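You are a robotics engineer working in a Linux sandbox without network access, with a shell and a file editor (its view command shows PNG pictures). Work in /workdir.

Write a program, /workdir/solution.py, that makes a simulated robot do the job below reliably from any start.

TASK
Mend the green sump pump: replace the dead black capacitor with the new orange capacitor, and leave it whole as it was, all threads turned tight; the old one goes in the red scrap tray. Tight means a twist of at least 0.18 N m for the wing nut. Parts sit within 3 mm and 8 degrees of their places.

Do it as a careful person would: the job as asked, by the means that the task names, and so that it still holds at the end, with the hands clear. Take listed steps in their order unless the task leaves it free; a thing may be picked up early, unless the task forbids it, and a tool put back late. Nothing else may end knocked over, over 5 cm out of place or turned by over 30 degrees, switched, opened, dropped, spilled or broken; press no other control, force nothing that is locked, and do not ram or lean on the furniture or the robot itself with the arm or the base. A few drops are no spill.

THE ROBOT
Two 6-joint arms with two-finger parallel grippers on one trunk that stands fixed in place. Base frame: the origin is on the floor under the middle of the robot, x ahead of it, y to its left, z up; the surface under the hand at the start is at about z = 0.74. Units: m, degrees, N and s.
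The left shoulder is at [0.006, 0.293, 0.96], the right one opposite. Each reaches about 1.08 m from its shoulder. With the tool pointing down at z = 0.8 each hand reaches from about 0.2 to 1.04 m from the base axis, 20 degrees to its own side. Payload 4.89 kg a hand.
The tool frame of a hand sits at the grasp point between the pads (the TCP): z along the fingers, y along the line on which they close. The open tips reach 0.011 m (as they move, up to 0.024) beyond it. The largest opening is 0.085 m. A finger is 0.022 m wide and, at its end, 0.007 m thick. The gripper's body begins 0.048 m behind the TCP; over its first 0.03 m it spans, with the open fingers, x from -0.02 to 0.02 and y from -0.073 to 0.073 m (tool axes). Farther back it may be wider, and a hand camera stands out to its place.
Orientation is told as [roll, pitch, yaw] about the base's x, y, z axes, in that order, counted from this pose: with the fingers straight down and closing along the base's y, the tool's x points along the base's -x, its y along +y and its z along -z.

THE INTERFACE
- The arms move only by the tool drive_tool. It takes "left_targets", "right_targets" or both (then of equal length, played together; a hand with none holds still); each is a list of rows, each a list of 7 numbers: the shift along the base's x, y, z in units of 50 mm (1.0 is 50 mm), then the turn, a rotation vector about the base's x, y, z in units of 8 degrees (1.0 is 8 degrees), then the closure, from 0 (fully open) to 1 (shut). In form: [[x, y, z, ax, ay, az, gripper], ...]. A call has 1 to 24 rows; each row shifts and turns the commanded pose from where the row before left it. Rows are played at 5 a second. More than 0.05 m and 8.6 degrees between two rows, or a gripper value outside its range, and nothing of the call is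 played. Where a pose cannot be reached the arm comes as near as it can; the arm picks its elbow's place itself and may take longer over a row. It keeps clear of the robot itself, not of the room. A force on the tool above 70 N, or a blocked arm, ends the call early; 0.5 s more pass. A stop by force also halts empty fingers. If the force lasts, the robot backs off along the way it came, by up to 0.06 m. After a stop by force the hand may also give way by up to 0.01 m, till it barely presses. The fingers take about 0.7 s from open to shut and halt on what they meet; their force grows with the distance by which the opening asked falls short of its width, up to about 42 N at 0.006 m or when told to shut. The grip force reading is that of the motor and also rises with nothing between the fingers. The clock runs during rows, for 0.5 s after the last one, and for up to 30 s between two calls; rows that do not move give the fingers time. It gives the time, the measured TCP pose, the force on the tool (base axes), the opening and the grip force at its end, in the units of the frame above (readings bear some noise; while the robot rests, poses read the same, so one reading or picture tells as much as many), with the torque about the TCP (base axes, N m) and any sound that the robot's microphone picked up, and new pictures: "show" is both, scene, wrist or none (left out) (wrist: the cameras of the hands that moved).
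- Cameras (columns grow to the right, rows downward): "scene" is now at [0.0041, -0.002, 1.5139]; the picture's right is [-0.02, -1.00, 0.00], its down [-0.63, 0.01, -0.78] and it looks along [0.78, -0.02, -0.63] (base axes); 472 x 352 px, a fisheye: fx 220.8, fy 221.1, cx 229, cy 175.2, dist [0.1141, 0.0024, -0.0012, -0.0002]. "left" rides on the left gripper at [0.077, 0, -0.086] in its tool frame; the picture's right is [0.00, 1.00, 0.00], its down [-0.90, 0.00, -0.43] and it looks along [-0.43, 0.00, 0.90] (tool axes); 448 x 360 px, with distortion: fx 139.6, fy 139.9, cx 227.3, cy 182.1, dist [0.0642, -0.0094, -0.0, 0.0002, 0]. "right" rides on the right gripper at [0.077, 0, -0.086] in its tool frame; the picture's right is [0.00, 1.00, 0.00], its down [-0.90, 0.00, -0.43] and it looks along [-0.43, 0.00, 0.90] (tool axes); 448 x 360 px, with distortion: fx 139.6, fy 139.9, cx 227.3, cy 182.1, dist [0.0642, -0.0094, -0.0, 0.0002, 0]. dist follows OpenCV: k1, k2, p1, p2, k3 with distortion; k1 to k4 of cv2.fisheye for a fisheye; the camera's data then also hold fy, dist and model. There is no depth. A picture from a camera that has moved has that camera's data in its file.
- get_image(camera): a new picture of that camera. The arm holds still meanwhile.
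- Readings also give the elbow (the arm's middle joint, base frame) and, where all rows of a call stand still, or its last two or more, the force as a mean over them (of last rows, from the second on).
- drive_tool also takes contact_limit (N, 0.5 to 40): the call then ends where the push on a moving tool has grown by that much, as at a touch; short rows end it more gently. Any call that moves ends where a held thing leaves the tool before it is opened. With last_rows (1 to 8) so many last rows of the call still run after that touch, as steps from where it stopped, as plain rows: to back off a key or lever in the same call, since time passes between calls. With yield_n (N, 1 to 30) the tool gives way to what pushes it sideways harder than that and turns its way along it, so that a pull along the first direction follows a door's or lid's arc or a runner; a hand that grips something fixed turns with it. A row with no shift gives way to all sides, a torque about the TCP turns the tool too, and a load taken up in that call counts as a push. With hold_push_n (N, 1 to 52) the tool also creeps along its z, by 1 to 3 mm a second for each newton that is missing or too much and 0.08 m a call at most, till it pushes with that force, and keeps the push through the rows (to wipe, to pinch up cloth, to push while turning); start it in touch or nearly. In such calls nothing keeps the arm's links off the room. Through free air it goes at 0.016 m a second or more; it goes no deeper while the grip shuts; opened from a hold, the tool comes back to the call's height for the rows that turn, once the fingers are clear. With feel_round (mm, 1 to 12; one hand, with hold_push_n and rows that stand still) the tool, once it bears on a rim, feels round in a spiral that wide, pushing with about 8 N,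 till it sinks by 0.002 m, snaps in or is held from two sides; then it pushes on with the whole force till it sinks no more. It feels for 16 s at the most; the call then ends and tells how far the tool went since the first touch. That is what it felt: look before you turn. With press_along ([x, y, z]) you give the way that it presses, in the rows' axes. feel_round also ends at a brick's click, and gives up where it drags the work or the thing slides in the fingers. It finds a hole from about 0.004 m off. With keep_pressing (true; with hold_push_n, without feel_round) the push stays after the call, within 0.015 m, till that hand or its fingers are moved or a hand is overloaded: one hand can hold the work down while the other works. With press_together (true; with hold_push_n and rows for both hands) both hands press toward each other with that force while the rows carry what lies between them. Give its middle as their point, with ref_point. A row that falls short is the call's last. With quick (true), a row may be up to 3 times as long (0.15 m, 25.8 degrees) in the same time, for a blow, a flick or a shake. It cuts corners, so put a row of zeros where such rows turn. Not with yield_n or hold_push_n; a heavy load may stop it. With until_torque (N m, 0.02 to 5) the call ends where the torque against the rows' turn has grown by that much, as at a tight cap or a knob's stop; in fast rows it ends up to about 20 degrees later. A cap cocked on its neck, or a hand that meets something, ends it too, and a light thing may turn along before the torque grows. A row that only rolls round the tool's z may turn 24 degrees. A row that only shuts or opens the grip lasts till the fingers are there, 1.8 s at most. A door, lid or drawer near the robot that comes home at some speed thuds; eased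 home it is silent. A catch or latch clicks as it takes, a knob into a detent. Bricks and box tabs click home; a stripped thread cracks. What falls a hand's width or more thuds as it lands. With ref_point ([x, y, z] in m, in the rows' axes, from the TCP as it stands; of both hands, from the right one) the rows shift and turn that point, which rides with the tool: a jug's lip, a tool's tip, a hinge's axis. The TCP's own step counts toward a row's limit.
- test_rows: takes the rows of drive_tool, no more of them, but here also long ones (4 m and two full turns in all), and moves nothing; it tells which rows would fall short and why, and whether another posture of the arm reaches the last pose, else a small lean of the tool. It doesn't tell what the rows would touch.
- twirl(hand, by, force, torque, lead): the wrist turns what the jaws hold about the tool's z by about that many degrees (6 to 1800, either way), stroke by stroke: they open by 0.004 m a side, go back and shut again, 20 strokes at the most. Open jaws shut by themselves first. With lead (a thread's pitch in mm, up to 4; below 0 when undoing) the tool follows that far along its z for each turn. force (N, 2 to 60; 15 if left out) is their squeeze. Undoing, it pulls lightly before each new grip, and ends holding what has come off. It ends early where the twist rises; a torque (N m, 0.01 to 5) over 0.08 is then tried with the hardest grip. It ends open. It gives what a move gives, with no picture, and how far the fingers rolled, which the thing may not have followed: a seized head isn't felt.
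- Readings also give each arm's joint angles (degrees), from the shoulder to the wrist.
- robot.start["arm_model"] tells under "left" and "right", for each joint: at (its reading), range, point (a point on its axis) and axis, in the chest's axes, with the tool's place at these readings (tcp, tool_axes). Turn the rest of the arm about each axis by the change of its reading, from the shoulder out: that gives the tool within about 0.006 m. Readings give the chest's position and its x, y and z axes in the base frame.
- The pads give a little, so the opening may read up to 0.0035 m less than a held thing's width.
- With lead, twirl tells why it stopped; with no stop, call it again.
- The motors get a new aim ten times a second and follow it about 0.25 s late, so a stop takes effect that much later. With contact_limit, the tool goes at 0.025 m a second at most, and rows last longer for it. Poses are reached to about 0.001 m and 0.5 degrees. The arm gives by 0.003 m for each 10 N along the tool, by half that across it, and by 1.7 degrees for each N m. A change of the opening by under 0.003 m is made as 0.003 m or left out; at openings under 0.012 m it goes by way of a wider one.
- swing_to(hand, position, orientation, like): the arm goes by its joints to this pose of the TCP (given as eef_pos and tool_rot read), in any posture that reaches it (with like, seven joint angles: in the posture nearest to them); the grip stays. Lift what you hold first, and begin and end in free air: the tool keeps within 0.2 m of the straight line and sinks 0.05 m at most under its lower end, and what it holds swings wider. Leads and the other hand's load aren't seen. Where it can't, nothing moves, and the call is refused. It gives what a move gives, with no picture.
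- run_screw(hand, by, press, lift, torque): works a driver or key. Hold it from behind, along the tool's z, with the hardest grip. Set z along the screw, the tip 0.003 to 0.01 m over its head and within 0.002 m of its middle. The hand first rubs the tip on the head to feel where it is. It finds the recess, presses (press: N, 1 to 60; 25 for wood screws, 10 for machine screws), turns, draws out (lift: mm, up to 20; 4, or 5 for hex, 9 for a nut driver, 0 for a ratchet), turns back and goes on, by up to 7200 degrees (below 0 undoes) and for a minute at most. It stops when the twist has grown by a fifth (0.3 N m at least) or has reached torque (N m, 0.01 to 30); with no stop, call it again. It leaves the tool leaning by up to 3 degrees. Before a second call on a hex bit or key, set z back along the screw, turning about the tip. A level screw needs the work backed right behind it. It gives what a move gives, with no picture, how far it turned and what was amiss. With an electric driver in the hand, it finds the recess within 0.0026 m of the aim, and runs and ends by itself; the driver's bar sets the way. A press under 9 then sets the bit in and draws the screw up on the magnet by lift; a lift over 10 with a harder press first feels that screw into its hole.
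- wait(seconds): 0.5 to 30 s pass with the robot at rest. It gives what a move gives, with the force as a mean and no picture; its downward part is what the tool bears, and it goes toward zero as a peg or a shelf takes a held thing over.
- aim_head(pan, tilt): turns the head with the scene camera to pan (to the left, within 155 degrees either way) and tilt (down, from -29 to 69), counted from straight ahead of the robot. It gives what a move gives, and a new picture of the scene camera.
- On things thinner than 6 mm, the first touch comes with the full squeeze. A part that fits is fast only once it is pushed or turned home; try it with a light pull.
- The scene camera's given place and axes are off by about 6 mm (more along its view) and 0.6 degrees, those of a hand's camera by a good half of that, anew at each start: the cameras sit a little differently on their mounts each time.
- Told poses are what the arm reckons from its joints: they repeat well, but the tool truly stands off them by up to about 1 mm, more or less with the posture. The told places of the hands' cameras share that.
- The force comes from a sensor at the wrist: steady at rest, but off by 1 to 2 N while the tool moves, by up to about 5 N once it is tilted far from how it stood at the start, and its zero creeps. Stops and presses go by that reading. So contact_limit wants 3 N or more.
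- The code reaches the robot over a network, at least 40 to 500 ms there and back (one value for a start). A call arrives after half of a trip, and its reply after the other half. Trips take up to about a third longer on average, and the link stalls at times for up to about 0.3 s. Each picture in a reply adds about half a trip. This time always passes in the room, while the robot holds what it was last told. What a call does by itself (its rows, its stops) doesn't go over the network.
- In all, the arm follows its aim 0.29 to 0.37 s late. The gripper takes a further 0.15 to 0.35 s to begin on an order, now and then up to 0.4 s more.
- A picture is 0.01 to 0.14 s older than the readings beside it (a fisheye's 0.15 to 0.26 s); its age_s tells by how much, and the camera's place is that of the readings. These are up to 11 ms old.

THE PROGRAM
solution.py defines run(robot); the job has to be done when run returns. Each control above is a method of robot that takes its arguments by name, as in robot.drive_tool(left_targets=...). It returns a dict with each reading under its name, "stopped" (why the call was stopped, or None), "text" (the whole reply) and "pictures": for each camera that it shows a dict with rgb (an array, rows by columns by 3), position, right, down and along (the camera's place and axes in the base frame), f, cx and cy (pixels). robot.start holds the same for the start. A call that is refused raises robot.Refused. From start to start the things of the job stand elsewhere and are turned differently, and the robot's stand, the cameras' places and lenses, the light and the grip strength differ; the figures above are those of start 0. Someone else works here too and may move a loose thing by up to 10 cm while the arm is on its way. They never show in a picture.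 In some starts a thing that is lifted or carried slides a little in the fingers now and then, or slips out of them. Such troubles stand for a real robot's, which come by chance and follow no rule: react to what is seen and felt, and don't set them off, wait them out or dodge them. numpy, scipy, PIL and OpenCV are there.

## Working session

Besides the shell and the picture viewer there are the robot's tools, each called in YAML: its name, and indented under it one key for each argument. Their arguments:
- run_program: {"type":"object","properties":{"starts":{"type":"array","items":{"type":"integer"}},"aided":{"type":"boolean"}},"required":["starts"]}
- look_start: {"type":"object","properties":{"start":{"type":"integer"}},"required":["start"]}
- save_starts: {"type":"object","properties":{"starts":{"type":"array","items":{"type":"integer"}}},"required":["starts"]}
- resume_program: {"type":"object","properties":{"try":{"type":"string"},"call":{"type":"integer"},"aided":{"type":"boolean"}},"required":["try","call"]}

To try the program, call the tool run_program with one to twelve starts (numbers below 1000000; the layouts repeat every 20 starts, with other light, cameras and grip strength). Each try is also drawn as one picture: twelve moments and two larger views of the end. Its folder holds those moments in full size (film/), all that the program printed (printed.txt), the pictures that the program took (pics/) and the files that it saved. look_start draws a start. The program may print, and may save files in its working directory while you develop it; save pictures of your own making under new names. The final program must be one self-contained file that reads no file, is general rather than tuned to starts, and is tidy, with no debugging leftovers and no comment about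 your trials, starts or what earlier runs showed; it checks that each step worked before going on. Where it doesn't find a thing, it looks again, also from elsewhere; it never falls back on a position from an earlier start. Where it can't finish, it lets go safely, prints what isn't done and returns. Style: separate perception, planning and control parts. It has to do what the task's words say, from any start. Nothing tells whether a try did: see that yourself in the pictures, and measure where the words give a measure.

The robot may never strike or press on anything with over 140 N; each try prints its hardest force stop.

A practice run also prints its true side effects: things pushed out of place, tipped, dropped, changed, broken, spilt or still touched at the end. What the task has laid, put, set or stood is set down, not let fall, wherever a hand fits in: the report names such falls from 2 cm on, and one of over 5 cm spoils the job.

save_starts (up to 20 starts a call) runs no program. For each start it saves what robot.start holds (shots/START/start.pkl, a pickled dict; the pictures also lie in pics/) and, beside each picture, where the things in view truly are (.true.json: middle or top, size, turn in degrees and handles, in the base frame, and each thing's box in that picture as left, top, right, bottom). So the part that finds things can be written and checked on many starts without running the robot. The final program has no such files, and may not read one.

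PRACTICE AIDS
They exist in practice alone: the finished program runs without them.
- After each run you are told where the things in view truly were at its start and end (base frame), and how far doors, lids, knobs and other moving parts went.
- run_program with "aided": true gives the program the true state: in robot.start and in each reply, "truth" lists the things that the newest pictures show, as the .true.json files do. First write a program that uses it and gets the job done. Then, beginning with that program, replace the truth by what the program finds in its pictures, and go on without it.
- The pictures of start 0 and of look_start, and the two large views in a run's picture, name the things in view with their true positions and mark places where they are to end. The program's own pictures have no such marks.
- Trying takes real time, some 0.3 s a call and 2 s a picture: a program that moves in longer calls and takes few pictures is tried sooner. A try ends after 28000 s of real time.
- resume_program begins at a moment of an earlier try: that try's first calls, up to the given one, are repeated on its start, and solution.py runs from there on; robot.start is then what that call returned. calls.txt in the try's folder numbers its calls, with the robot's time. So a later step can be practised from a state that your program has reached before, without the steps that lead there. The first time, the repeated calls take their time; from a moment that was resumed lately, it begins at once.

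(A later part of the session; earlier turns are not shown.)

run_program:
  starts: [210,211,212,213,214,215,216,217,218,219,220,222]
  aided: true

```text
start 210: the program ran to its end; ended at 1009 s after 381 calls; force stops 0; side effects: none; picture: runs/061_start210/film.png
truly, at the start (base frame, m): new orange capacitor middle [0.832, -0.022, 0.767], turned 156.0 degrees; sump pump cover middle [0.657, -0.03, 0.918], turned -90.0 degrees; wing nut middle [0.713, -0.03, 0.93], turned -90.0 degrees; wing nut middle [0.611, 0.029, 0.93], turned -90.0 degrees; wing nut middle [0.611, -0.089, 0.93], turned -90.0 degrees; red scrap tray top [0.686, 0.174, 0.744], turned -66.0 degrees
truly, at the end (base frame, m): sump pump cover middle [0.656, -0.031, 0.918], turned -90.0 degrees; wing nut middle [0.611, 0.029, 0.93], turned 16.0 degrees; wing nut middle [0.611, -0.089, 0.93], turned 94.0 degrees; dead black capacitor middle [0.684, 0.175, 0.771], turned -45.0 degrees; red scrap tray top [0.686, 0.174, 0.744], turned -66.0 degrees
Trouble: the wing nut left the fingers. [n108]
The pump is mended. [n381]
calls 381 t 1008.6 cpu 19.9 [n381]

start 211: the program ran to its end; ended at 1087 s after 381 calls; force stops 0; side effects: none; picture: runs/061_start211/film.png
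truly, at the start (base frame, m): new orange capacitor middle [0.739, -0.133, 0.767], turned -141.0 degrees; sump pump cover middle [0.657, 0.02, 0.918], turned -90.0 degrees; wing nut middle [0.713, 0.02, 0.93], turned -90.0 degrees; wing nut middle [0.611, 0.079, 0.93], turned -90.0 degrees; wing nut middle [0.611, -0.039, 0.93], turned -90.0 degrees; red scrap tray top [0.732, 0.256, 0.744], turned -119.0 degrees; green sump pump middle [0.653, 0.008, 0.836], turned -90.0 degrees; casing tube middle [0.655, 0.43, 0.809], turned -90.0 degrees
truly, at the end (base frame, m): sump pump cover middle [0.657, 0.02, 0.918], turned -90.0 degrees; wing nut middle [0.611, 0.079, 0.93], turned 13.0 degrees; wing nut middle [0.611, -0.039, 0.93], turned -80.0 degrees; dead black capacitor middle [0.732, 0.255, 0.771], turned -135.0 degrees; red scrap tray top [0.732, 0.256, 0.744], turned -119.0 degrees
The pump is mended. [n381]
calls 381 t 1086.7 cpu 17.6 [n381]

start 212: the program ran to its end; ended at 1011 s after 369 calls; force stops 0; side effects: none; picture: runs/061_start212/film.png
truly, at the start (base frame, m): new orange capacitor middle [0.864, -0.07, 0.767], turned 19.0 degrees; sump pump cover middle [0.707, -0.08, 0.918], turned -90.0 degrees; wing nut middle [0.763, -0.08, 0.93], turned -90.0 degrees; wing nut middle [0.661, -0.021, 0.93], turned -90.0 degrees; wing nut middle [0.661, -0.139, 0.93], turned -90.0 degrees; red scrap tray top [0.61, 0.089, 0.744], turned -89.0 degrees
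truly, at the end (base frame, m): sump pump cover middle [0.707, -0.08, 0.918], turned -90.0 degrees; dead black capacitor middle [0.61, 0.089, 0.771], turned -90.0 degrees; red scrap tray top [0.61, 0.089, 0.744], turned -89.0 degrees
The pump is mended. [n369]
calls 369 t 1010.6 cpu 15.1 [n369]

start 213: the program ran to its end; ended at 1032 s after 361 calls; force stops 0; side effects: none; picture: runs/061_start213/film.png
truly, at the start (base frame, m): new orange capacitor middle [0.828, -0.053, 0.767], turned 32.0 degrees; sump pump cover middle [0.707, -0.13, 0.918], turned -90.0 degrees; wing nut middle [0.763, -0.13, 0.93], turned -90.0 degrees; wing nut middle [0.661, -0.071, 0.93], turned -90.0 degrees; wing nut middle [0.661, -0.189, 0.93], turned -90.0 degrees; red scrap tray top [0.593, 0.101, 0.744], turned -110.0 degrees
truly, at the end (base frame, m): sump pump cover middle [0.708, -0.13, 0.918], turned -90.0 degrees; dead black capacitor middle [0.594, 0.1, 0.771], turned -90.0 degrees; red scrap tray top [0.593, 0.101, 0.744], turned -110.0 degrees
The pump is mended. [n361]
calls 361 t 1032.1 cpu 16.7 [n361]

start 214: the program ran to its end; ended at 1006 s after 362 calls; force stops 0; side effects: none; picture: runs/061_start214/film.png
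truly, at the start (base frame, m): new orange capacitor middle [0.651, -0.226, 0.767], turned 28.0 degrees; sump pump cover middle [0.757, -0.03, 0.918], turned -90.0 degrees; wing nut middle [0.711, 0.029, 0.93], turned -90.0 degrees; wing nut middle [0.711, -0.089, 0.93], turned -90.0 degrees; red scrap tray top [0.618, 0.179, 0.744], turned -80.0 degrees; red scrap tray middle [0.618, 0.179, 0.755], turned -80.0 degrees; casing tube middle [0.755, 0.38, 0.809], turned -90.0 degrees
truly, at the end (base frame, m): sump pump cover middle [0.756, -0.031, 0.918], turned -90.0 degrees; wing nut middle [0.711, 0.029, 0.93], turned 7.0 degrees; dead black capacitor middle [0.618, 0.179, 0.771], turned -90.0 degrees; red scrap tray top [0.618, 0.179, 0.744], turned -80.0 degrees
The pump is mended. [n362]
calls 362 t 1006.3 cpu 17.2 [n362]

start 215: the program ran to its end; ended at 1124 s after 375 calls; force stops 0; side effects: none; picture: runs/061_start215/film.png
truly, at the start (base frame, m): new orange capacitor middle [0.594, -0.104, 0.767], turned -101.0 degrees; sump pump cover middle [0.707, 0.02, 0.918], turned -90.0 degrees; wing nut middle [0.763, 0.02, 0.93], turned -90.0 degrees; wing nut middle [0.661, 0.079, 0.93], turned -90.0 degrees; wing nut middle [0.661, -0.039, 0.93], turned -90.0 degrees; red scrap tray top [0.575, 0.202, 0.744], turned -96.0 degrees
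truly, at the end (base frame, m): sump pump cover middle [0.707, 0.019, 0.918], turned -90.0 degrees; dead black capacitor middle [0.576, 0.201, 0.771], turned -90.0 degrees; red scrap tray top [0.575, 0.202, 0.744], turned -96.0 degrees
The pump is mended. [n375]
calls 375 t 1123.6 cpu 17.1 [n375]

start 216: the program ran to its end; ended at 1105 s after 383 calls; force stops 0; side effects: none; picture: runs/061_start216/film.png
truly, at the start (base frame, m): new orange capacitor middle [0.648, -0.127, 0.767], turned 95.0 degrees; sump pump cover middle [0.757, 0.02, 0.918], turned -90.0 degrees; wing nut middle [0.813, 0.02, 0.93], turned -90.0 degrees; wing nut middle [0.711, 0.079, 0.93], turned -90.0 degrees; wing nut middle [0.711, -0.039, 0.93], turned -90.0 degrees; red scrap tray top [0.652, 0.214, 0.744], turned -83.0 degrees
truly, at the end (base frame, m): sump pump cover middle [0.758, 0.02, 0.918], turned -90.0 degrees; wing nut middle [0.711, 0.079, 0.93], turned 4.0 degrees; dead black capacitor middle [0.652, 0.214, 0.771], turned -90.0 degrees; red scrap tray top [0.652, 0.214, 0.744], turned -83.0 degrees
The pump is mended. [n383]
calls 383 t 1104.3 cpu 17.0 [n383]

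start 217: the program ran to its end; ended at 1045 s after 370 calls; force stops 0; side effects: none; picture: runs/061_start217/film.png
truly, at the start (base frame, m): new orange capacitor middle [0.799, 0.149, 0.767], turned -161.0 degrees; sump pump cover middle [0.757, 0.02, 0.918], turned -90.0 degrees; wing nut middle [0.813, 0.02, 0.93], turned -90.0 degrees; wing nut middle [0.711, 0.079, 0.93], turned -90.0 degrees; wing nut middle [0.711, -0.039, 0.93], turned -90.0 degrees; red scrap tray top [0.747, 0.266, 0.744], turned -120.0 degrees
truly, at the end (base frame, m): sump pump cover middle [0.757, 0.019, 0.918], turned -90.0 degrees; wing nut middle [0.711, 0.079, 0.93], turned 0.0 degrees; dead black capacitor middle [0.748, 0.267, 0.771], turned -146.0 degrees; red scrap tray top [0.747, 0.266, 0.744], turned -120.0 degrees
The pump is mended. [n370]
calls 370 t 1045.2 cpu 17.1 [n370]

start 218: the program ran to its end; ended at 1004 s after 359 calls; force stops 0; side effects: none; picture: runs/061_start218/film.png
truly, at the start (base frame, m): new orange capacitor middle [0.63, -0.112, 0.767], turned 58.0 degrees; sump pump cover middle [0.757, -0.03, 0.918], turned -90.0 degrees; wing nut middle [0.813, -0.03, 0.93], turned -90.0 degrees; wing nut middle [0.711, 0.029, 0.93], turned -90.0 degrees; wing nut middle [0.711, -0.089, 0.93], turned -90.0 degrees; red scrap tray top [0.8, 0.154, 0.744], turned -66.0 degrees
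truly, at the end (base frame, m): sump pump cover middle [0.757, -0.031, 0.918], turned -90.0 degrees; dead black capacitor middle [0.8, 0.154, 0.771], turned -150.0 degrees; red scrap tray top [0.8, 0.154, 0.744], turned -66.0 degrees
The pump is mended. [n359]
calls 359 t 1003.8 cpu 15.8 [n359]

start 219: the program ran to its end; ended at 993 s after 356 calls; force stops 0; side effects: none; picture: runs/061_start219/film.png
truly, at the start (base frame, m): new orange capacitor middle [0.492, -0.009, 0.767], turned 99.0 degrees; sump pump cover middle [0.607, -0.08, 0.918], turned -90.0 degrees; wing nut middle [0.663, -0.08, 0.93], turned -90.0 degrees; wing nut middle [0.561, -0.021, 0.93], turned -90.0 degrees; wing nut middle [0.561, -0.139, 0.93], turned -90.0 degrees; red scrap tray top [0.517, 0.131, 0.744], turned -87.0 degrees; green sump pump middle [0.603, -0.092, 0.836], turned -90.0 degrees; casing tube middle [0.605, 0.33, 0.809], turned -90.0 degrees; leaflet middle [0.803, -0.38, 0.873], turned -92.0 degrees; red scrap tray middle [0.517, 0.131, 0.755], turned -87.0 degrees
truly, at the end (base frame, m): sump pump cover middle [0.606, -0.081, 0.918], turned -90.0 degrees; wing nut middle [0.561, -0.021, 0.93], turned 24.0 degrees; wing nut middle [0.561, -0.139, 0.93], turned -88.0 degrees; dead black capacitor middle [0.518, 0.132, 0.771], turned -90.0 degrees; red scrap tray top [0.517, 0.131, 0.744], turned -87.0 degrees; casing tube middle [0.605, 0.33, 0.809], turned -90.0 degrees
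The pump is mended. [n356]
calls 356 t 992.8 cpu 16.6 [n356]

start 220: the program ran to its end; ended at 1108 s after 382 calls; force stops 0; side effects: none; picture: runs/061_start220/film.png
truly, at the start (base frame, m): new orange capacitor middle [0.747, -0.329, 0.767], turned -178.0 degrees; sump pump cover middle [0.857, -0.13, 0.918], turned -90.0 degrees; wing nut middle [0.913, -0.13, 0.93], turned -90.0 degrees; wing nut middle [0.811, -0.071, 0.93], turned -90.0 degrees; wing nut middle [0.811, -0.189, 0.93], turned -90.0 degrees; red scrap tray top [0.743, 0.103, 0.744], turned -55.0 degrees
truly, at the end (base frame, m): sump pump cover middle [0.858, -0.131, 0.918], turned -90.0 degrees; dead black capacitor middle [0.743, 0.102, 0.771], turned -75.0 degrees; red scrap tray top [0.743, 0.103, 0.744], turned -55.0 degrees
Trouble: the wing nut left the fingers. [n79]
The pump is mended. [n382]
calls 382 t 1107.7 cpu 21.2 [n382]

start 222: the program ran to its end; ended at 1096 s after 386 calls; force stops 0; side effects: none; picture: runs/061_start222/film.png
truly, at the start (base frame, m): sump pump cover middle [0.707, 0.02, 0.918], turned -90.0 degrees; wing nut middle [0.763, 0.02, 0.93], turned -90.0 degrees; wing nut middle [0.661, 0.079, 0.93], turned -90.0 degrees; wing nut middle [0.661, -0.039, 0.93], turned -90.0 degrees; red scrap tray top [0.637, 0.235, 0.744], turned -74.0 degrees
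truly, at the end (base frame, m): sump pump cover middle [0.707, 0.02, 0.918], turned -90.0 degrees; wing nut middle [0.661, 0.079, 0.93], turned 10.0 degrees; dead black capacitor middle [0.638, 0.234, 0.771], turned -90.0 degrees; red scrap tray top [0.637, 0.235, 0.744], turned -74.0 degrees
The pump is mended. [n386]
calls 386 t 1095.5 cpu 22.3 [n386]
```

```bash
cd /workdir; python3 dev/fin.py '061*' 2>&1 | tail -40; wc -l src/*.py
```

```text
061_start210 orange(-13,-1,-35;0) cushion(-12,0,-10;0) bar(-12,0,1;0) cover(-1,-1,0;0) nuts [0.93, 0.93, 0.93] twist [0.28, 0.49, 0.51] snap 1 crack 0 thud 0
061_start211 orange(-11,-1,-35;0) cushion(-11,0,-10;0) bar(-12,0,1;0) cover(0,0,0;0) nuts [0.93, 0.93, 0.93] twist [0.31, 0.55, 0.4] snap 1 crack 0 thud 0
061_start212 orange(-12,0,-35;0) cushion(-12,0,-10;0) bar(-12,0,1;0) cover(0,0,0;0) nuts [0.93, 0.93, 0.93] twist [0.38, 0.43, 0.3] snap 1 crack 0 thud 0
061_start213 orange(-11,0,-35;0) cushion(-11,0,-10;0) bar(-12,0,1;0) cover(1,0,0;0) nuts [0.93, 0.93, 0.93] twist [0.35, 0.33, 0.35] snap 1 crack 0 thud 0
061_start214 orange(-12,0,-35;0) cushion(-12,0,-10;0) bar(-12,0,1;0) cover(-1,-1,0;0) nuts [0.93, 0.93, 0.93] twist [0.39, 0.42, 0.4] snap 1 crack 0 thud 0
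061_start215 orange(-12,-1,-35;0) cushion(-12,-1,-10;0) bar(-12,0,1;0) cover(0,-1,0;0) nuts [0.93, 0.93, 0.93] twist [0.61, 0.45, 0.38] snap 1 crack 0 thud 0
061_start216 orange(-12,-1,-35;0) cushion(-11,0,-10;0) bar(-12,0,1;0) cover(1,0,0;0) nuts [0.93, 0.93, 0.93] twist [0.44, 0.67, 0.38] snap 1 crack 0 thud 0
061_start217 orange(-11,0,-35;0) cushion(-12,0,-10;0) bar(-12,0,1;0) cover(0,-1,0;0) nuts [0.93, 0.93, 0.93] twist [0.38, 0.43, 0.44] snap 1 crack 0 thud 0
061_start218 orange(-12,0,-35;0) cushion(-12,0,-10;0) bar(-12,0,1;0) cover(0,-1,0;0) nuts [0.93, 0.93, 0.93] twist [0.33, 0.41, 0.52] snap 1 crack 0 thud 0
061_start219 orange(-12,-1,-35;0) cushion(-12,0,-10;0) bar(-12,0,1;0) cover(-1,-1,0;0) nuts [0.93, 0.93, 0.93] twist [0.41, 0.34, 0.38] snap 1 crack 0 thud 0
061_start220 orange(-11,0,-35;0) cushion(-12,1,-10;0) bar(-12,0,1;0) cover(1,-1,0;0) nuts [0.93, 0.93, 0.93] twist [0.35, 0.28, 0.28] snap 1 crack 0 thud 1
061_start222 orange(-11,-1,-35;0) cushion(-11,-1,-10;0) bar(-12,0,1;0) cover(0,0,0;0) nuts [0.93, 0.93, 0.93] twist [0.3, 0.61, 0.41] snap 1 crack 0 thud 0
  232 src/a_head.py
  374 src/b_perception.py
  451 src/c_planning.py
  144 src/d_arm.py
  675 src/e_job.py
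 1876 total
```

```bash
cd /workdir; cat dev/mk.sh; cat src/a_head.py src/b_perception.py
```

```text
#!/bin/bash
cd /workdir
S="src/a_head.py src/b_perception.py src/c_planning.py src/d_arm.py src/e_job.py"
case $1 in
 dev) cat $S > solution.py; echo "LAST = {}" >> solution.py; cat dev/dbg.py >> solution.py;;
 drop) cat $S > solution.py; echo "LAST = {}" >> solution.py; cat dev/dbg.py dev/inject.py $2 >> solution.py;;
 lab) cat $S > solution.py; echo "LAST = {}" >> solution.py; cat dev/dbg.py dev/inject.py dev/lab.py $2 >> solution.py;;
 final) cat $S > solution.py;;
esac
python3 -c "import solution" && echo built
"""Replaces the run capacitor of the sump pump and puts the pump together again.

The file has four parts: what is known of the robot and the pump, perception (pictures to poses),
planning (grasps, parking places, routes) and control (arm motions and the steps of the job).
Lengths are in metres and angles in degrees, in the robot's base frame unless said otherwise.
"""
from copy import copy
from dataclasses import dataclass, replace
from itertools import chain, permutations, product

import cv2
import numpy as np
from scipy.spatial.transform import Rotation

# ======================================================================================
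# Geometry
# ======================================================================================

UP = np.array([0.0, 0.0, 1.0])


def wrap(angle, period=360.0):
    return (angle + period / 2) % period - period / 2


def unit(angle):
    return np.array([np.cos(np.radians(angle)), np.sin(np.radians(angle)), 0.0])


def bearing(vector):
    return float(np.degrees(np.arctan2(vector[1], vector[0])))


def flat_distance(a, b):
    return float(np.hypot(a[0] - b[0], a[1] - b[1]))


def at_height(point, z):
    return np.array([point[0], point[1], z], float)


def about_z(angle):
    cos, sin, _ = unit(angle)
    return np.array([[cos, -sin, 0.0], [sin, cos, 0.0], [0.0, 0.0, 1.0]])


def attitude(yaw, tilt):
    """Axes of a part that is turned by yaw and has tipped that way by tilt."""
    cos, sin, _ = unit(tilt)
    return about_z(yaw) @ np.array([[cos, 0.0, sin], [0.0, 1.0, 0.0], [-sin, 0.0, cos]])


def tool_axes(yaw, lean=(0.0, 0.0)):
    """Axes of a tool that is rolled by yaw and whose fingers lean along the level vector lean."""
    tilt = Rotation.from_rotvec([lean[1], -lean[0], 0.0], degrees=True).as_matrix()
    return tilt @ about_z(yaw) @ np.diag([-1.0, 1.0, -1.0])


def ring(radius, *heights, x=0.0, y=0.0):
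    return np.array([(x, y, z) + radius * unit(angle) for z in heights for angle in range(0, 360, 20)])


def block(xs, ys, zs):
    return np.array(list(product(xs, ys, zs)), float)


# ======================================================================================
# What is known of the robot and of the pump
# ======================================================================================

TABLE = 0.74
FULL_OPENING = 0.085
ARM_AXIS = {'left': np.array([0.06, 0.42]), 'right': np.array([0.06, -0.42])}
SHOULDER, UPPER_ARM, FOREARM = 0.96, 0.425, 0.392
FOLDED = 0.154            # least distance from the shoulder to the forearm's end
REST = {'left': np.array([0.36, 0.31, 1.17]), 'right': np.array([0.36, -0.31, 1.17])}
ROLL_RANGE = 168.0
WRIST = 0.242             # from the TCP back to the middle of the wrist
WRIST_ASIDE = 0.134       # from there to the plane of the arm


def fingertip_reach(opening):
    """How far the fingertips stand beyond the TCP."""
    return float(np.interp(opening, [0, 0.015, 0.032, 0.05, 0.085], [0.024, 0.0243, 0.0235, 0.0207, 0.0108]))


@dataclass(frozen=True)
class Kind:
    """Measures of one kind of part. Its yaw is that of the axis along which the pads lie."""
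    name: str
    height: float
    radius: float           # of its footprint
    period: float           # turn after which it looks the same; 0 for a round part
    width: float = 0.0      # between the pads
    tips: float = 0.0       # height of the fingertips over its foot when it is gripped
    opening: float = 0.0    # of the jaws on the way down
    seat: float = 0.0       # height of its foot over the table when it is in the pump
    entry: float = 0.0      # how far over that it first meets the pump
    play: float = 0.0       # a touch within this height of the seat means that it has gone in
    draw: float = 0.0       # straight lift that takes it clear of the pump
    press: float = 0.0      # N with which it is pushed home
    squeeze: float = 0.0    # opening that is asked to grip it; more than 0 for a part that gives


NUT = Kind('wing nut', 0.020, 0.016, 180, 0.0316, 0.0020, 0.048, 0.186, 0.006, 0.0025, 0.030)
COVER = Kind('cover', 0.0893, 0.080, 360, 0.0116, 0.0605, 0.066, 0.132, 0.060, 0.0120, 0.075, 8.0)
BAR = Kind('clamp bar', 0.008, 0.040, 180, 0.0139, 0.0012, 0.034, 0.175, 0.008, 0.0055, 0.030, 34.0)
CAP = Kind('cushion cap', 0.013, 0.020, 0, 0.0389, 0.0015, 0.060, 0.162, 0.009, 0.0040, 0.045, 6.0, 0.036)
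OLD = Kind('dead capacitor', 0.055, 0.015, 0, 0.0297, 0.0260, 0.050, 0.116, 0.020, 0.0100, 0.090)
NEW = Kind('new capacitor', 0.055, 0.015, 0, 0.0297, 0.0260, 0.050, 0.116, 0.020, 0.0100, 0.090, 14.0)
TRAY = Kind('scrap tray', 0.030, 0.088, 180)

STUD_CIRCLE = 0.068
STUD_TURNS = 6.0          # turns of a wing nut between tight and free
PITCH = 0.001
NUT_TIGHT = NUT.seat - STUD_TURNS * PITCH
TIGHT_TORQUE = 0.30       # N m, well over the 0.18 that is asked
DECK = COVER.seat         # height of the open pump's top
LID = 0.057               # height of the cover's flat top over its foot
TRAY_FLOOR = 0.004
TRAY_HALF = np.array([0.052, 0.067])
WORK_AREA = np.array([[-0.42, -0.50], [0.21, 0.355]])     # corners of this job's share of the bench, from the pump


@dataclass(frozen=True)
class Lying:
    """How a part that has tipped over is gripped, and turned toward upright."""
    along: float            # how far from its foot the jaws take it
    tips: float             # height of the fingertips over the floor
    pitches: tuple = ()     # of the hand, at the grip and at the release


# By kind and tilt. The dead capacitor looks much the same standing or lying, and this grip suits both.
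LYING = {NUT: {98: Lying(0.015, -0.0008, (3.0, -62.0)), 180: Lying(0.016, 0.0005, (0.0, -45.0))},
         CAP: {90: Lying(0.009, 0.012, (35.0, -55.0)), 180: Lying(0.0065, 0.001, (35.0, -55.0))},
         NEW: {90: Lying(0.036, 0.004, (35.0, -55.0)), 180: Lying(0.022, 0.025, (35.0, -55.0))},
         OLD: {90: Lying(0.028, 0.004)}}

WING = ((0.0045, 0.002), (0.0075, 0.002), (0.0158, 0.0135), (0.0158, 0.020), (0.011, 0.020), (0.0045, 0.010))
EARS = [STUD_CIRCLE * unit(angle) + 0.048 * UP for angle in (30, 150, 270)]
HANDLE = ((0.033, LID), (0.030, 0.075), (0.020, 0.087), (0.008, 0.091))

# Each part as convex pieces of one colour, from its foot up. The last gives its own colour.
SHAPES = {
    NUT: [('bore', ring(0.0028, 0.0)), ('brass', np.vstack([ring(0.0075, 0.0), ring(0.0055, 0.010)])),
          ('bore', ring(0.0028, 0.010)),
          *(('brass', np.vstack([block((-0.00175, 0.00175), [side * y], [z]) for y, z in WING])) for side in (1, -1))],
    COVER: [('any', np.vstack([ring(0.056, 0.0, LID), *(ear + ring(0.014, 0.0) for ear in EARS)])),
            *(('hole', ear + ring(0.0036, 0.0)) for ear in EARS),
            ('steel', ring(0.047, LID)),
            ('rust', np.vstack([block((-x, x), (-0.0055, 0.0055), [z]) for x, z in HANDLE])),
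            ('white', block((-0.023, 0.023), (0.0095, 0.0375), [LID]))],
    BAR: [('white', np.vstack([ring(0.007, 0.008, x=x) for x in (-0.033, 0.033)]))],
    CAP: [('red', ring(0.0195, 0.0, 0.013))],
    OLD: [('any', ring(0.015, 0.0, 0.060)), ('black', ring(0.014, 0.005, 0.051))],
    NEW: [('orange', np.vstack([ring(0.0125, 0.0, 0.055), ring(0.015, 0.003, 0.052)]))],
    TRAY: [('red', block((-0.055, 0.0, 0.055), (-0.070, 0.0, 0.070), (0.0, 0.030)))],
}


def corners(kind, own=False):
    """All corners of a part's shape, or only those of the pieces that have its own colour."""
    return np.vstack([piece for name, piece in SHAPES[kind] if not own or name == SHAPES[kind][-1][0]])


def foot_height(kind, axes):
    """Height over the floor of the foot of a part that rests on it with these axes."""
    return max(0.0, -(corners(kind) @ axes[2]).min())


@dataclass(eq=False)
class Pose:
    """Where a thing of some kind is."""
    kind: Kind
    pos: np.ndarray = None        # middle of its foot
    yaw: float = 0.0
    tilt: float = 0               # toward its yaw, if it has tipped over

    @property
    def axes(self):
        return attitude(self.yaw, self.tilt)

    def point(self, along):
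        """The point on its axis that is so far from its foot."""
        return self.pos + self.axes[:, 2] * along

    @property
    def corners(self):
        return self.pos + corners(self.kind) @ self.axes.T

    @property
    def middle(self):
        return self.point(self.kind.height / 2)

    @property
    def base(self):
        """The point under its middle on what it rests on."""
        return at_height(self.middle, self.pos[2] - foot_height(self.kind, self.axes))

    @property
    def top(self):
        return self.base[2] + max(self.kind.height, 2 * self.kind.radius if self.tilt % 180 else 0.0)

    @property
    def aloft(self):
        """Tells whether it is in or on the pump, or on another part."""
        return self.base[2] > TABLE + 0.03

    @property
    def period(self):
        return 360 if self.tilt % 180 else self.kind.period


@dataclass(eq=False)
class Part(Pose):
    """A part, where it was last seen, and where it belongs in the pump."""
    home: np.ndarray = None
    fitted: bool = False
    turns: float = 0.0            # of a wing nut, counted from tight

    def adopt(self, pose):
        self.pos, self.yaw, self.tilt = pose.pos, pose.yaw, pose.tilt


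class Failure(Exception):
    """The job can't be finished."""


class Mishap(Exception):
    """A step went wrong and may be tried again."""


# ======================================================================================
# Perception
# ======================================================================================

def ramp(value, low, high):
    return np.clip((value - low) / (high - low), 0.0, 1.0)


def local_median(values, low, high, window):
    return low + (high - low) / 255 * cv2.medianBlur(np.uint8(ramp(values, low, high) * 255), int(window) | 1)


def correlation(one, other):
    return float(cv2.matchTemplate(one, other, cv2.TM_CCOEFF_NORMED)[0, 0])


@dataclass
class Tones:
    """How much redder, yellower and lighter than the wood each pixel is, and the wood around it."""
    red: np.ndarray
    yellow: np.ndarray
    light: np.ndarray
    glare: np.ndarray       # lightness of the surroundings
    cast: np.ndarray        # red and yellow of the surroundings
    scale: float            # pixels to a metre on the table


def faded(t):
    """How much a pixel lacks the warm colour of the surface around it, be that the wood or the red tray."""
    likeness = ramp(t.red + t.yellow - t.cast, -0.02, -0.13) * ramp(t.red - t.yellow, -0.12, -0.04)
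    for outline in cv2.findContours(np.uint8(t.red > 0.25), cv2.RETR_EXTERNAL, cv2.CHAIN_APPROX_SIMPLE)[0]:
        if cv2.contourArea(outline) > 500:
            inside = cv2.fillConvexPoly(np.zeros(t.red.shape, np.uint8), cv2.convexHull(outline), 1) > 0
            likeness[inside] = ramp(t.red[inside] / np.percentile(t.red[inside], 60), 0.8, 0.45)
    return likeness


def orange(t):
    """How orange a pixel is. Glare and white print count as well, where they lie next to orange."""
    not_red = ramp(t.red - t.yellow, 0.45, 0.25)
    plain = ramp(t.red + 0.22 * t.light + 0.1 * t.yellow, 0.10, 0.34) * ramp(t.yellow, 0.0, 0.10) * not_red
    shine = ramp(t.light - t.glare + t.red + t.yellow, 0.15, 0.35) * not_red
    disc = cv2.getStructuringElement(cv2.MORPH_ELLIPSE, (int(0.04 * t.scale) | 1,) * 2)
    return np.maximum(plain, np.minimum(shine, cv2.dilate(plain, disc)))


# How much a pixel looks like each colour, from 0 to 1.
COLOURS = {
    'brass': lambda t: ramp(t.yellow - t.red + 0.2 * np.maximum(t.light, 0), 0.05, 0.30)
    * ramp(t.red + 0.22 * t.light, 0.24, 0.14) * ramp(t.red, -0.30, -0.18),
    'bore': lambda t: 1 - COLOURS['brass'](t),
    'orange': orange,
    'red': lambda t: ramp(t.red, 0.12, 0.48) * ramp(t.yellow, 0.25, 0.12),
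    'green': lambda t: ramp(t.red - t.yellow, -0.12, -0.36) * ramp(t.red, -0.15, -0.28),
    'white': lambda t: ramp(t.light - t.glare, -0.05, 0.55) * ramp(np.abs(t.red - t.yellow), 0.30, 0.15),
    'steel': lambda t: ramp(t.red + t.yellow, -0.02, -0.26) * ramp(t.light, -1.0, -0.7),
    'rust': lambda t: 1 - COLOURS['steel'](t),
    'black': faded,
    'any': lambda t: np.full(t.red.shape, 0.5),
    'hole': lambda t: ramp(t.light, -0.1, -1.1),
    'wood': lambda t: ramp(np.abs(t.red - t.yellow), 0.10, 0.06) * ramp(np.abs(t.red + t.yellow + 0.05), 0.28, 0.22)
    * ramp(np.abs(t.light - t.glare + 0.1), 0.55, 0.45),
}
LEAST_QUALITY = {NUT: 0.30, COVER: 0.28, BAR: 0.40, CAP: 0.50, OLD: 0.42, NEW: 0.40, TRAY: 0.50}


class View:
    """One picture: its camera, and its colours relative to the wood of the table."""

    def __init__(self, picture, shift=0.0):
        self.origin = np.asarray(picture['position'], float) + shift
        self.axes = np.array([picture['right'], picture['down'], picture['along']], float).T
        self.focal = np.array([picture['f'], picture.get('fy', picture['f'])], float)
        self.middle = np.array([picture['cx'], picture['cy']], float)
        terms = np.append(picture.get('dist', []), np.zeros(5))
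        if picture.get('model') == 'fisheye':
            self.angles = np.linspace(0.0, 1.5, 400)
            slope, terms = self.angles, terms[:4]
        else:
            self.angles = np.linspace(0.0, 1.15, 400)
            slope, terms = np.tan(self.angles), terms[[0, 1, 4]]
        self.radii = np.maximum.accumulate(slope * np.polyval([*terms[::-1], 1.0], slope ** 2))
        logs = np.log(cv2.GaussianBlur(np.asarray(picture['rgb'], np.float32), (0, 0), 0.6) + 8)
        self.size = np.array(logs.shape[1::-1])
        tones = np.dstack([logs[..., 0] - logs[..., 1], logs[..., 1] - logs[..., 2], logs.mean(axis=2)])
        red, yellow, light = np.moveaxis(tones - self._wood(tones), 2, 0)
        scale = self.focal[0] / max(self.origin[2] - TABLE, 0.1)
        self.tones = Tones(red, yellow, light, local_median(light, -0.1, 0.9, 71),
                           local_median(red + yellow, -0.3, 0.1, 0.11 * scale), scale)
        self._maps, self._kept = {}, np.ones(red.shape)

    def _wood(self, tones):
        pixels = np.mgrid[4:self.size[0]:8, 4:self.size[1]:8].reshape(2, -1).T
        x, y, _ = self.on_plane(pixels, TABLE).T
        samples = tones[pixels[:, 1], pixels[:, 0]]
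        lit = samples[:, 2] > np.percentile(samples[:, 2], 75) - 0.8
        on_table = lit & (np.abs(x - 0.68) < 0.33) & (np.abs(y) < 0.45)
        return np.median(samples[on_table if on_table.sum() > 40 else lit], axis=0)

    def project(self, points):
        local = (points - self.origin) @ self.axes
        aside = np.maximum(np.hypot(local[..., 0], local[..., 1]), 1e-9)
        radius = np.interp(np.arctan2(aside, local[..., 2]), self.angles, self.radii)
        return self.middle + self.focal * local[..., :2] * (radius / aside)[..., None]

    def rays(self, pixels):
        offset = (pixels - self.middle) / self.focal
        radius = np.maximum(np.linalg.norm(offset, axis=-1, keepdims=True), 1e-9)
        angle = np.interp(radius, self.radii, self.angles)
        return np.concatenate([offset / radius * np.sin(angle), np.cos(angle)], axis=-1) @ self.axes.T

    def on_plane(self, pixels, z):
        rays = self.rays(pixels)
        return self.origin + rays * (z - self.origin[2]) / np.minimum(rays[..., 2:], -1e-3)

    def outline(self, points):
        return cv2.convexHull(self.project(points).astype(np.float32))

    def area(self, points):
        return cv2.contourArea(self.outline(points))

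    def hides(self, points, point):
        """Tells whether a thing with these corners covers that point in the picture."""
        return cv2.pointPolygonTest(self.outline(points), self.project(point).tolist(), False) > 0

    def without(self, points):
        """This view, with no colour where a thing with these corners is."""
        view = copy(self)
        view._maps = {}
        view._kept = cv2.fillConvexPoly(self._kept.copy(), np.int32(np.rint(self.outline(points))), 0.0)
        return view

    def colour(self, name):
        if name not in self._maps:
            likeness = np.float32(COLOURS[name](self.tones) * self._kept)
            self._maps[name] = cv2.GaussianBlur(likeness, (0, 0), 0.7)
        return self._maps[name]

    def sample(self, values, points):
        """Values of a map at a grid of points."""
        return cv2.remap(np.float32(values), np.float32(self.project(points)), None, cv2.INTER_LINEAR)

    def shows(self, name, points):
        """Tells for each point whether the picture has that colour where the point would be."""
        pixels = np.rint(self.project(points)).astype(int)
        inside = np.all((pixels >= 0) & (pixels < self.size), axis=-1)
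        column, row = np.moveaxis(np.clip(pixels, 0, self.size - 1), -1, 0)
        return inside & (self.colour(name)[row, column] > 0.5)

    def blobs(self, name):
        """Middles and areas of the patches that have that colour."""
        mask = cv2.morphologyEx((self.colour(name) > 0.45).astype(np.uint8), cv2.MORPH_CLOSE, np.ones((3, 3)))
        _, _, stats, middles = cv2.connectedComponentsWithStats(mask)
        return zip(middles[1:], stats[1:, cv2.CC_STAT_AREA])


@dataclass(eq=False)
class Sighting(Pose):
    """A part as a picture shows it."""
    quality: float = 0.0        # how well it stands out
    agreement: float = 0.0      # how well its outline fits
    eye: np.ndarray = None      # where the camera was

    @property
    def foot_shows(self):
        return bool((self.eye - self.middle) @ self.axes[:, 2] < 0)


class Match:
    """Draws a shape into a patch of a picture, and rates how well the colours agree."""

    def __init__(self, view, kind, tilt, points):
        shape = SHAPES[kind][::-1] if tilt > 135 else SHAPES[kind]
        shape = [piece for piece in shape if piece[0] != 'bore' or not 45 < tilt < 135]
        self.view, self.shape = view, shape
        self.names = list(dict.fromkeys(name for name, _ in SHAPES[kind][::-1]))
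        self.vertices = np.vstack([vertices for _, vertices in shape])
        self.breaks = np.cumsum([len(vertices) for _, vertices in shape])[:-1]
        pixels = view.project(points)
        self.corner = pixels.min(axis=0) - 5
        extent = pixels.max(axis=0) + 5 - self.corner
        self.zoom = min(4.0, 260 / extent.max())
        warp = np.hstack([np.eye(2), -self.corner[:, None]]) * self.zoom
        self.canvas = tuple(int(length) for length in extent * self.zoom)
        self.maps = [cv2.warpAffine(view.colour(name), warp, self.canvas, borderValue=0.4) for name in self.names]
        self.gains = [likeness - cv2.GaussianBlur(likeness, (0, 0), 3 * self.zoom) + 0.15 * (likeness - 0.5)
                      for likeness in self.maps]

    def draw(self, pos, axes):
        pixels = (self.view.project(pos + self.vertices @ axes.T) - self.corner) * self.zoom
        labels = np.full(self.canvas[::-1], 255, np.uint8)
        for (name, _), piece in zip(self.shape, np.split(np.rint(pixels * 16).astype(np.int32), self.breaks)):
            cv2.fillConvexPoly(labels, cv2.convexHull(piece), self.names.index(name), shift=4)
        return labels

    def score(self, pos, axes):
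        labels = self.draw(pos, axes)
        return sum(float(gain[labels == k].sum()) for k, gain in enumerate(self.gains))

    def agreement(self, pos, axes):
        """Correlation between the picture and the shape, blurred as the camera would."""
        labels = self.draw(pos, axes)
        drawn = cv2.GaussianBlur((labels == 0).astype(np.float32), (0, 0), 1.2 * self.zoom)
        if 'steel' not in self.names:
            return correlation(self.maps[0], drawn)
        # The cover's white label is small: it counts only against the cover, and with the steel around it.
        inside, steel = labels != 255, self.names.index('steel')
        lid = cv2.mean(self.maps[steel], np.uint8(labels == steel))[0]
        return (correlation(self.maps[0][inside], drawn[inside]) + lid) / 2 if inside.any() else 0.0

    def quality(self, pos, axes):
        """How much more of the shape's own colour there is within its outline than just around it."""
        inside = self.draw(pos, axes) == 0
        gap = cv2.distanceTransform((~inside).astype(np.uint8), cv2.DIST_L2, 3) / self.zoom
        around = (gap > 1.0) & (gap < 4.5)
        if not inside.any() or not around.any():
            return 0.0
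        return float(self.maps[0][inside].mean() - self.maps[0][around].mean())


def climb(score, start, steps, halvings):
    """Pattern search for the highest score."""
    best, top = np.array(start, float), score(np.array(start, float))
    moves = [sign * move for move in np.diag(steps) if move.any() for sign in (1, -1)]
    for scale in 0.5 ** np.arange(halvings):
        for _ in range(6):
            before = top
            for move in moves:
                value = score(best + move * scale)
                if value > top:
                    best, top = best + move * scale, value
            if top == before:
                break
    return top, best


def fit_part(view, kind, middle, floor, tilt):
    """Best pose, at this tilt and on a floor of this height, of a part whose own colour is seen about middle."""
    vertices, own = (corners(kind, own) @ attitude(0.0, tilt).T for own in (False, True))
    pivot = (own.min(axis=0) + own.max(axis=0)) / 2
    z = floor + foot_height(kind, attitude(0.0, tilt))
    x, y, _ = view.on_plane(middle, z + pivot[2])
    span = np.linalg.norm((vertices - pivot)[:, :2], axis=1).max()
    match = Match(view, kind, tilt, ring(1.1 * span + 0.010, floor, z + vertices[:, 2].max(), x=x, y=y))

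    def pose(state):
        x, y, yaw, scale = state
        return np.array([x, y, z + pivot[2]]) - scale * about_z(yaw) @ pivot, scale * attitude(yaw, tilt)

    def score(state):
        return match.score(*pose(state)) if abs(state[3] - 1) < 0.1 else -np.inf

    period = Pose(kind, tilt=tilt).period
    turn = 8.0 if period else 0.0
    tries = [climb(score, (x, y, yaw, 1.0), (0.003, 0.003, turn, 0.0), 1) for yaw in range(0, max(period, 1), 30)]
    tries = [climb(score, state, (0.0015, 0.0015, turn / 2, 0.04), 5)
             for _, state in sorted(tries, key=lambda found: -found[0])[:2]]
    _, state = max(tries, key=lambda found: found[0])
    pos, axes = pose(state)
    seen = Sighting(kind, at_height(pos, z), wrap(state[2]), tilt,
                    match.quality(pos, axes), match.agreement(pos, axes), view.origin)
    flipped = replace(seen, pos=seen.point(kind.height), yaw=wrap(seen.yaw + 180), tilt=180 - tilt)
    if kind is CAP:
        return seen if hollow_shows(view, seen) == seen.foot_shows else flipped
    return max(seen, flipped, key=lambda way: foot_marks(view, way)) if kind is NEW else seen


def hollow_shows(view, cap):
    """Tells whether the end of the cap that faces the camera is its hollow foot; its top is evenly lit."""
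    rings = [ring(radius, 0.0 if cap.foot_shows else CAP.height) for radius in np.linspace(0.002, 0.0135, 5)]
    light = view.sample(view.tones.light, cap.pos + np.array(rings) @ cap.axes.T)
    return (light + np.roll(light, light.shape[1] // 2, axis=1)).std() > 0.06


def foot_marks(view, capacitor):
    """How plainly the picture shows the new capacitor's foot: its dark contacts if it stands, else its silver band."""
    tones = view.tones
    if capacitor.tilt % 180:
        toward = bearing((capacitor.eye - capacitor.pos) @ capacitor.axes)
        arc = NEW.radius * np.array([unit(toward + angle) for angle in range(-40, 41, 10)])
        band = np.array([arc + UP * height for height in np.arange(0.001, 0.0101, 0.001)]) @ capacitor.axes.T
        return view.sample(tones.light / 2 - tones.red - tones.yellow, capacitor.pos + band).mean(axis=1).max()
    face = capacitor.pos + ring(0.006, 0.0)[None]
    return -view.sample(tones.light + tones.red, face).mean() if capacitor.foot_shows else 0.15


def looks_dark(view, seen):
    """Tells whether some of a capacitor is darker than the wood, as grey paper is not."""
    points = np.array([seen.pos + ring(0.012, height) @ seen.axes.T for height in np.linspace(0.008, 0.047, 6)])
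    return np.percentile(view.sample(view.tones.light, points), 15) < -0.12


def sightings(view, part, near, radius):
    """Each way to see the part within radius of near, on a floor of that height. The likeliest is first."""
    kind = part.kind
    own = corners(kind, own=True)
    centre = (own.min(axis=0) + own.max(axis=0)) / 2
    middles = [view.project(near + about_z(part.yaw) @ centre)]
    for middle, area in view.blobs(SHAPES[kind][-1][0]):
        spot = view.on_plane(middle, near[2] + centre[2])
        if flat_distance(spot, near) < radius + kind.radius and 0.2 < area / view.area(spot + own - centre) < 3.0:
            middles.append(middle)
    tilts = [0] if part.fitted else [0, *LYING.get(kind, ())]
    fits = [fit_part(view, kind, middle, near[2], tilt)
            for middle in middles if np.all((middle >= 0) & (middle < view.size)) for tilt in tilts]
    fits = [replace(seen, agreement=seen.agreement - 0.03 * (seen.tilt != part.tilt)) for seen in fits
            if seen.quality > LEAST_QUALITY[kind] and flat_distance(seen.middle, near) < radius
            and (kind is not OLD or looks_dark(view, seen))]
    return sorted(fits, key=lambda seen: flat_distance(seen.middle, near) - 0.05 * seen.quality - seen.agreement)


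def best_pair(seen):
    """The two sightings from different places that bear each other out best, as (merit, better, other)."""
    def worth(sighting):
        return sighting.agreement + (sighting.quality - np.linalg.norm(sighting.pos - sighting.eye)) / 4

    pairs = [(0.6 * worth(a) + 0.4 * worth(b) - 5 * flat_distance(a.middle, b.middle), a, b)
             for a, b in permutations(seen, 2)
             if np.linalg.norm(a.eye - b.eye) > 0.08 and a.tilt == b.tilt and np.linalg.norm(a.base - b.base) < 0.025]
    return max(pairs, key=lambda pair: pair[0], default=(0.0, None, None))


def triangulated(one, other):
    """The first sighting, moved along its line of sight to where that comes nearest to the other's."""
    rays = np.array([one.middle - one.eye, other.eye - other.middle]).T
    share = np.linalg.lstsq(rays, other.eye - one.eye, rcond=None)[0][0]
    return replace(one, pos=one.pos + (share - 1) * rays[:, 0])


def merged(best, best_axes, other, other_axes):
    """One sighting from two between which the hand has rolled, and the camera's offset in the tool's frame."""
    offset = np.append(np.linalg.solve((other_axes - best_axes)[:2, :2], (other.middle - best.middle)[:2]), 0.0)
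    pos = at_height(best.pos - best_axes @ offset, best.pos[2])
    return replace(best, pos=pos, yaw=best.yaw + wrap(other.yaw - best.yaw, 180) / 2), offset


def find_pump(view):
    """Foot of the pump, roughly, from its green body; None if the picture doesn't show it."""
    fits = []
    for middle, area in view.blobs('green'):
        x, y, _ = view.on_plane(middle, TABLE + 0.04)
        if 0.3 < x < 1.1 and abs(y) < 0.7:
            fits.append((abs(np.log(area / view.area(ring(0.045, TABLE, TABLE + 0.10, x=x, y=y)))), x, y))
    return np.array([*min(fits)[1:], TABLE]) if fits and min(fits)[0] < 0.9 else None


def stud_circle(studs):
    """Foot and yaw of the pump from the places of its three studs."""
    centre = at_height(np.mean(studs, axis=0), TABLE)
    return centre, bearing(sum(about_z(-120 * k) @ (stud - centre) for k, stud in enumerate(studs)))


def pump_pose(view, rough):
    """Foot and yaw of the closed pump, from its cover and wing nuts; None if the picture doesn't show them."""
    for cover in sightings(view, Part(COVER, fitted=True), rough + UP * COVER.seat, 0.10):
        studs = [cover.pos + STUD_CIRCLE * unit(cover.yaw - 90 + 120 * k) for k in range(3)]
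        nuts = [sightings(view, Part(NUT, fitted=True), at_height(stud, TABLE + NUT_TIGHT), 0.015) for stud in studs]
        if all(nuts):
            return stud_circle([seen[0].pos for seen in nuts])
    return None


def sag(view, kind, pos, axes, down):
    """How far along down a held part is seen to be from the pose that it should have."""
    vertices = pos + corners(kind) @ axes.T
    match = Match(view, kind, 0, np.vstack([vertices - 0.005 * down, vertices + 0.02 * down]))

    def score(state):
        return match.score(pos + state[0] * down + state[1] * axes[:, 1], axes)

    tries = [climb(score, (depth, 0.0), (0.002, 0.001), 4) for depth in (0.0, 0.006, 0.012)]
    return float(max(tries, key=lambda found: found[0])[1][0])
```

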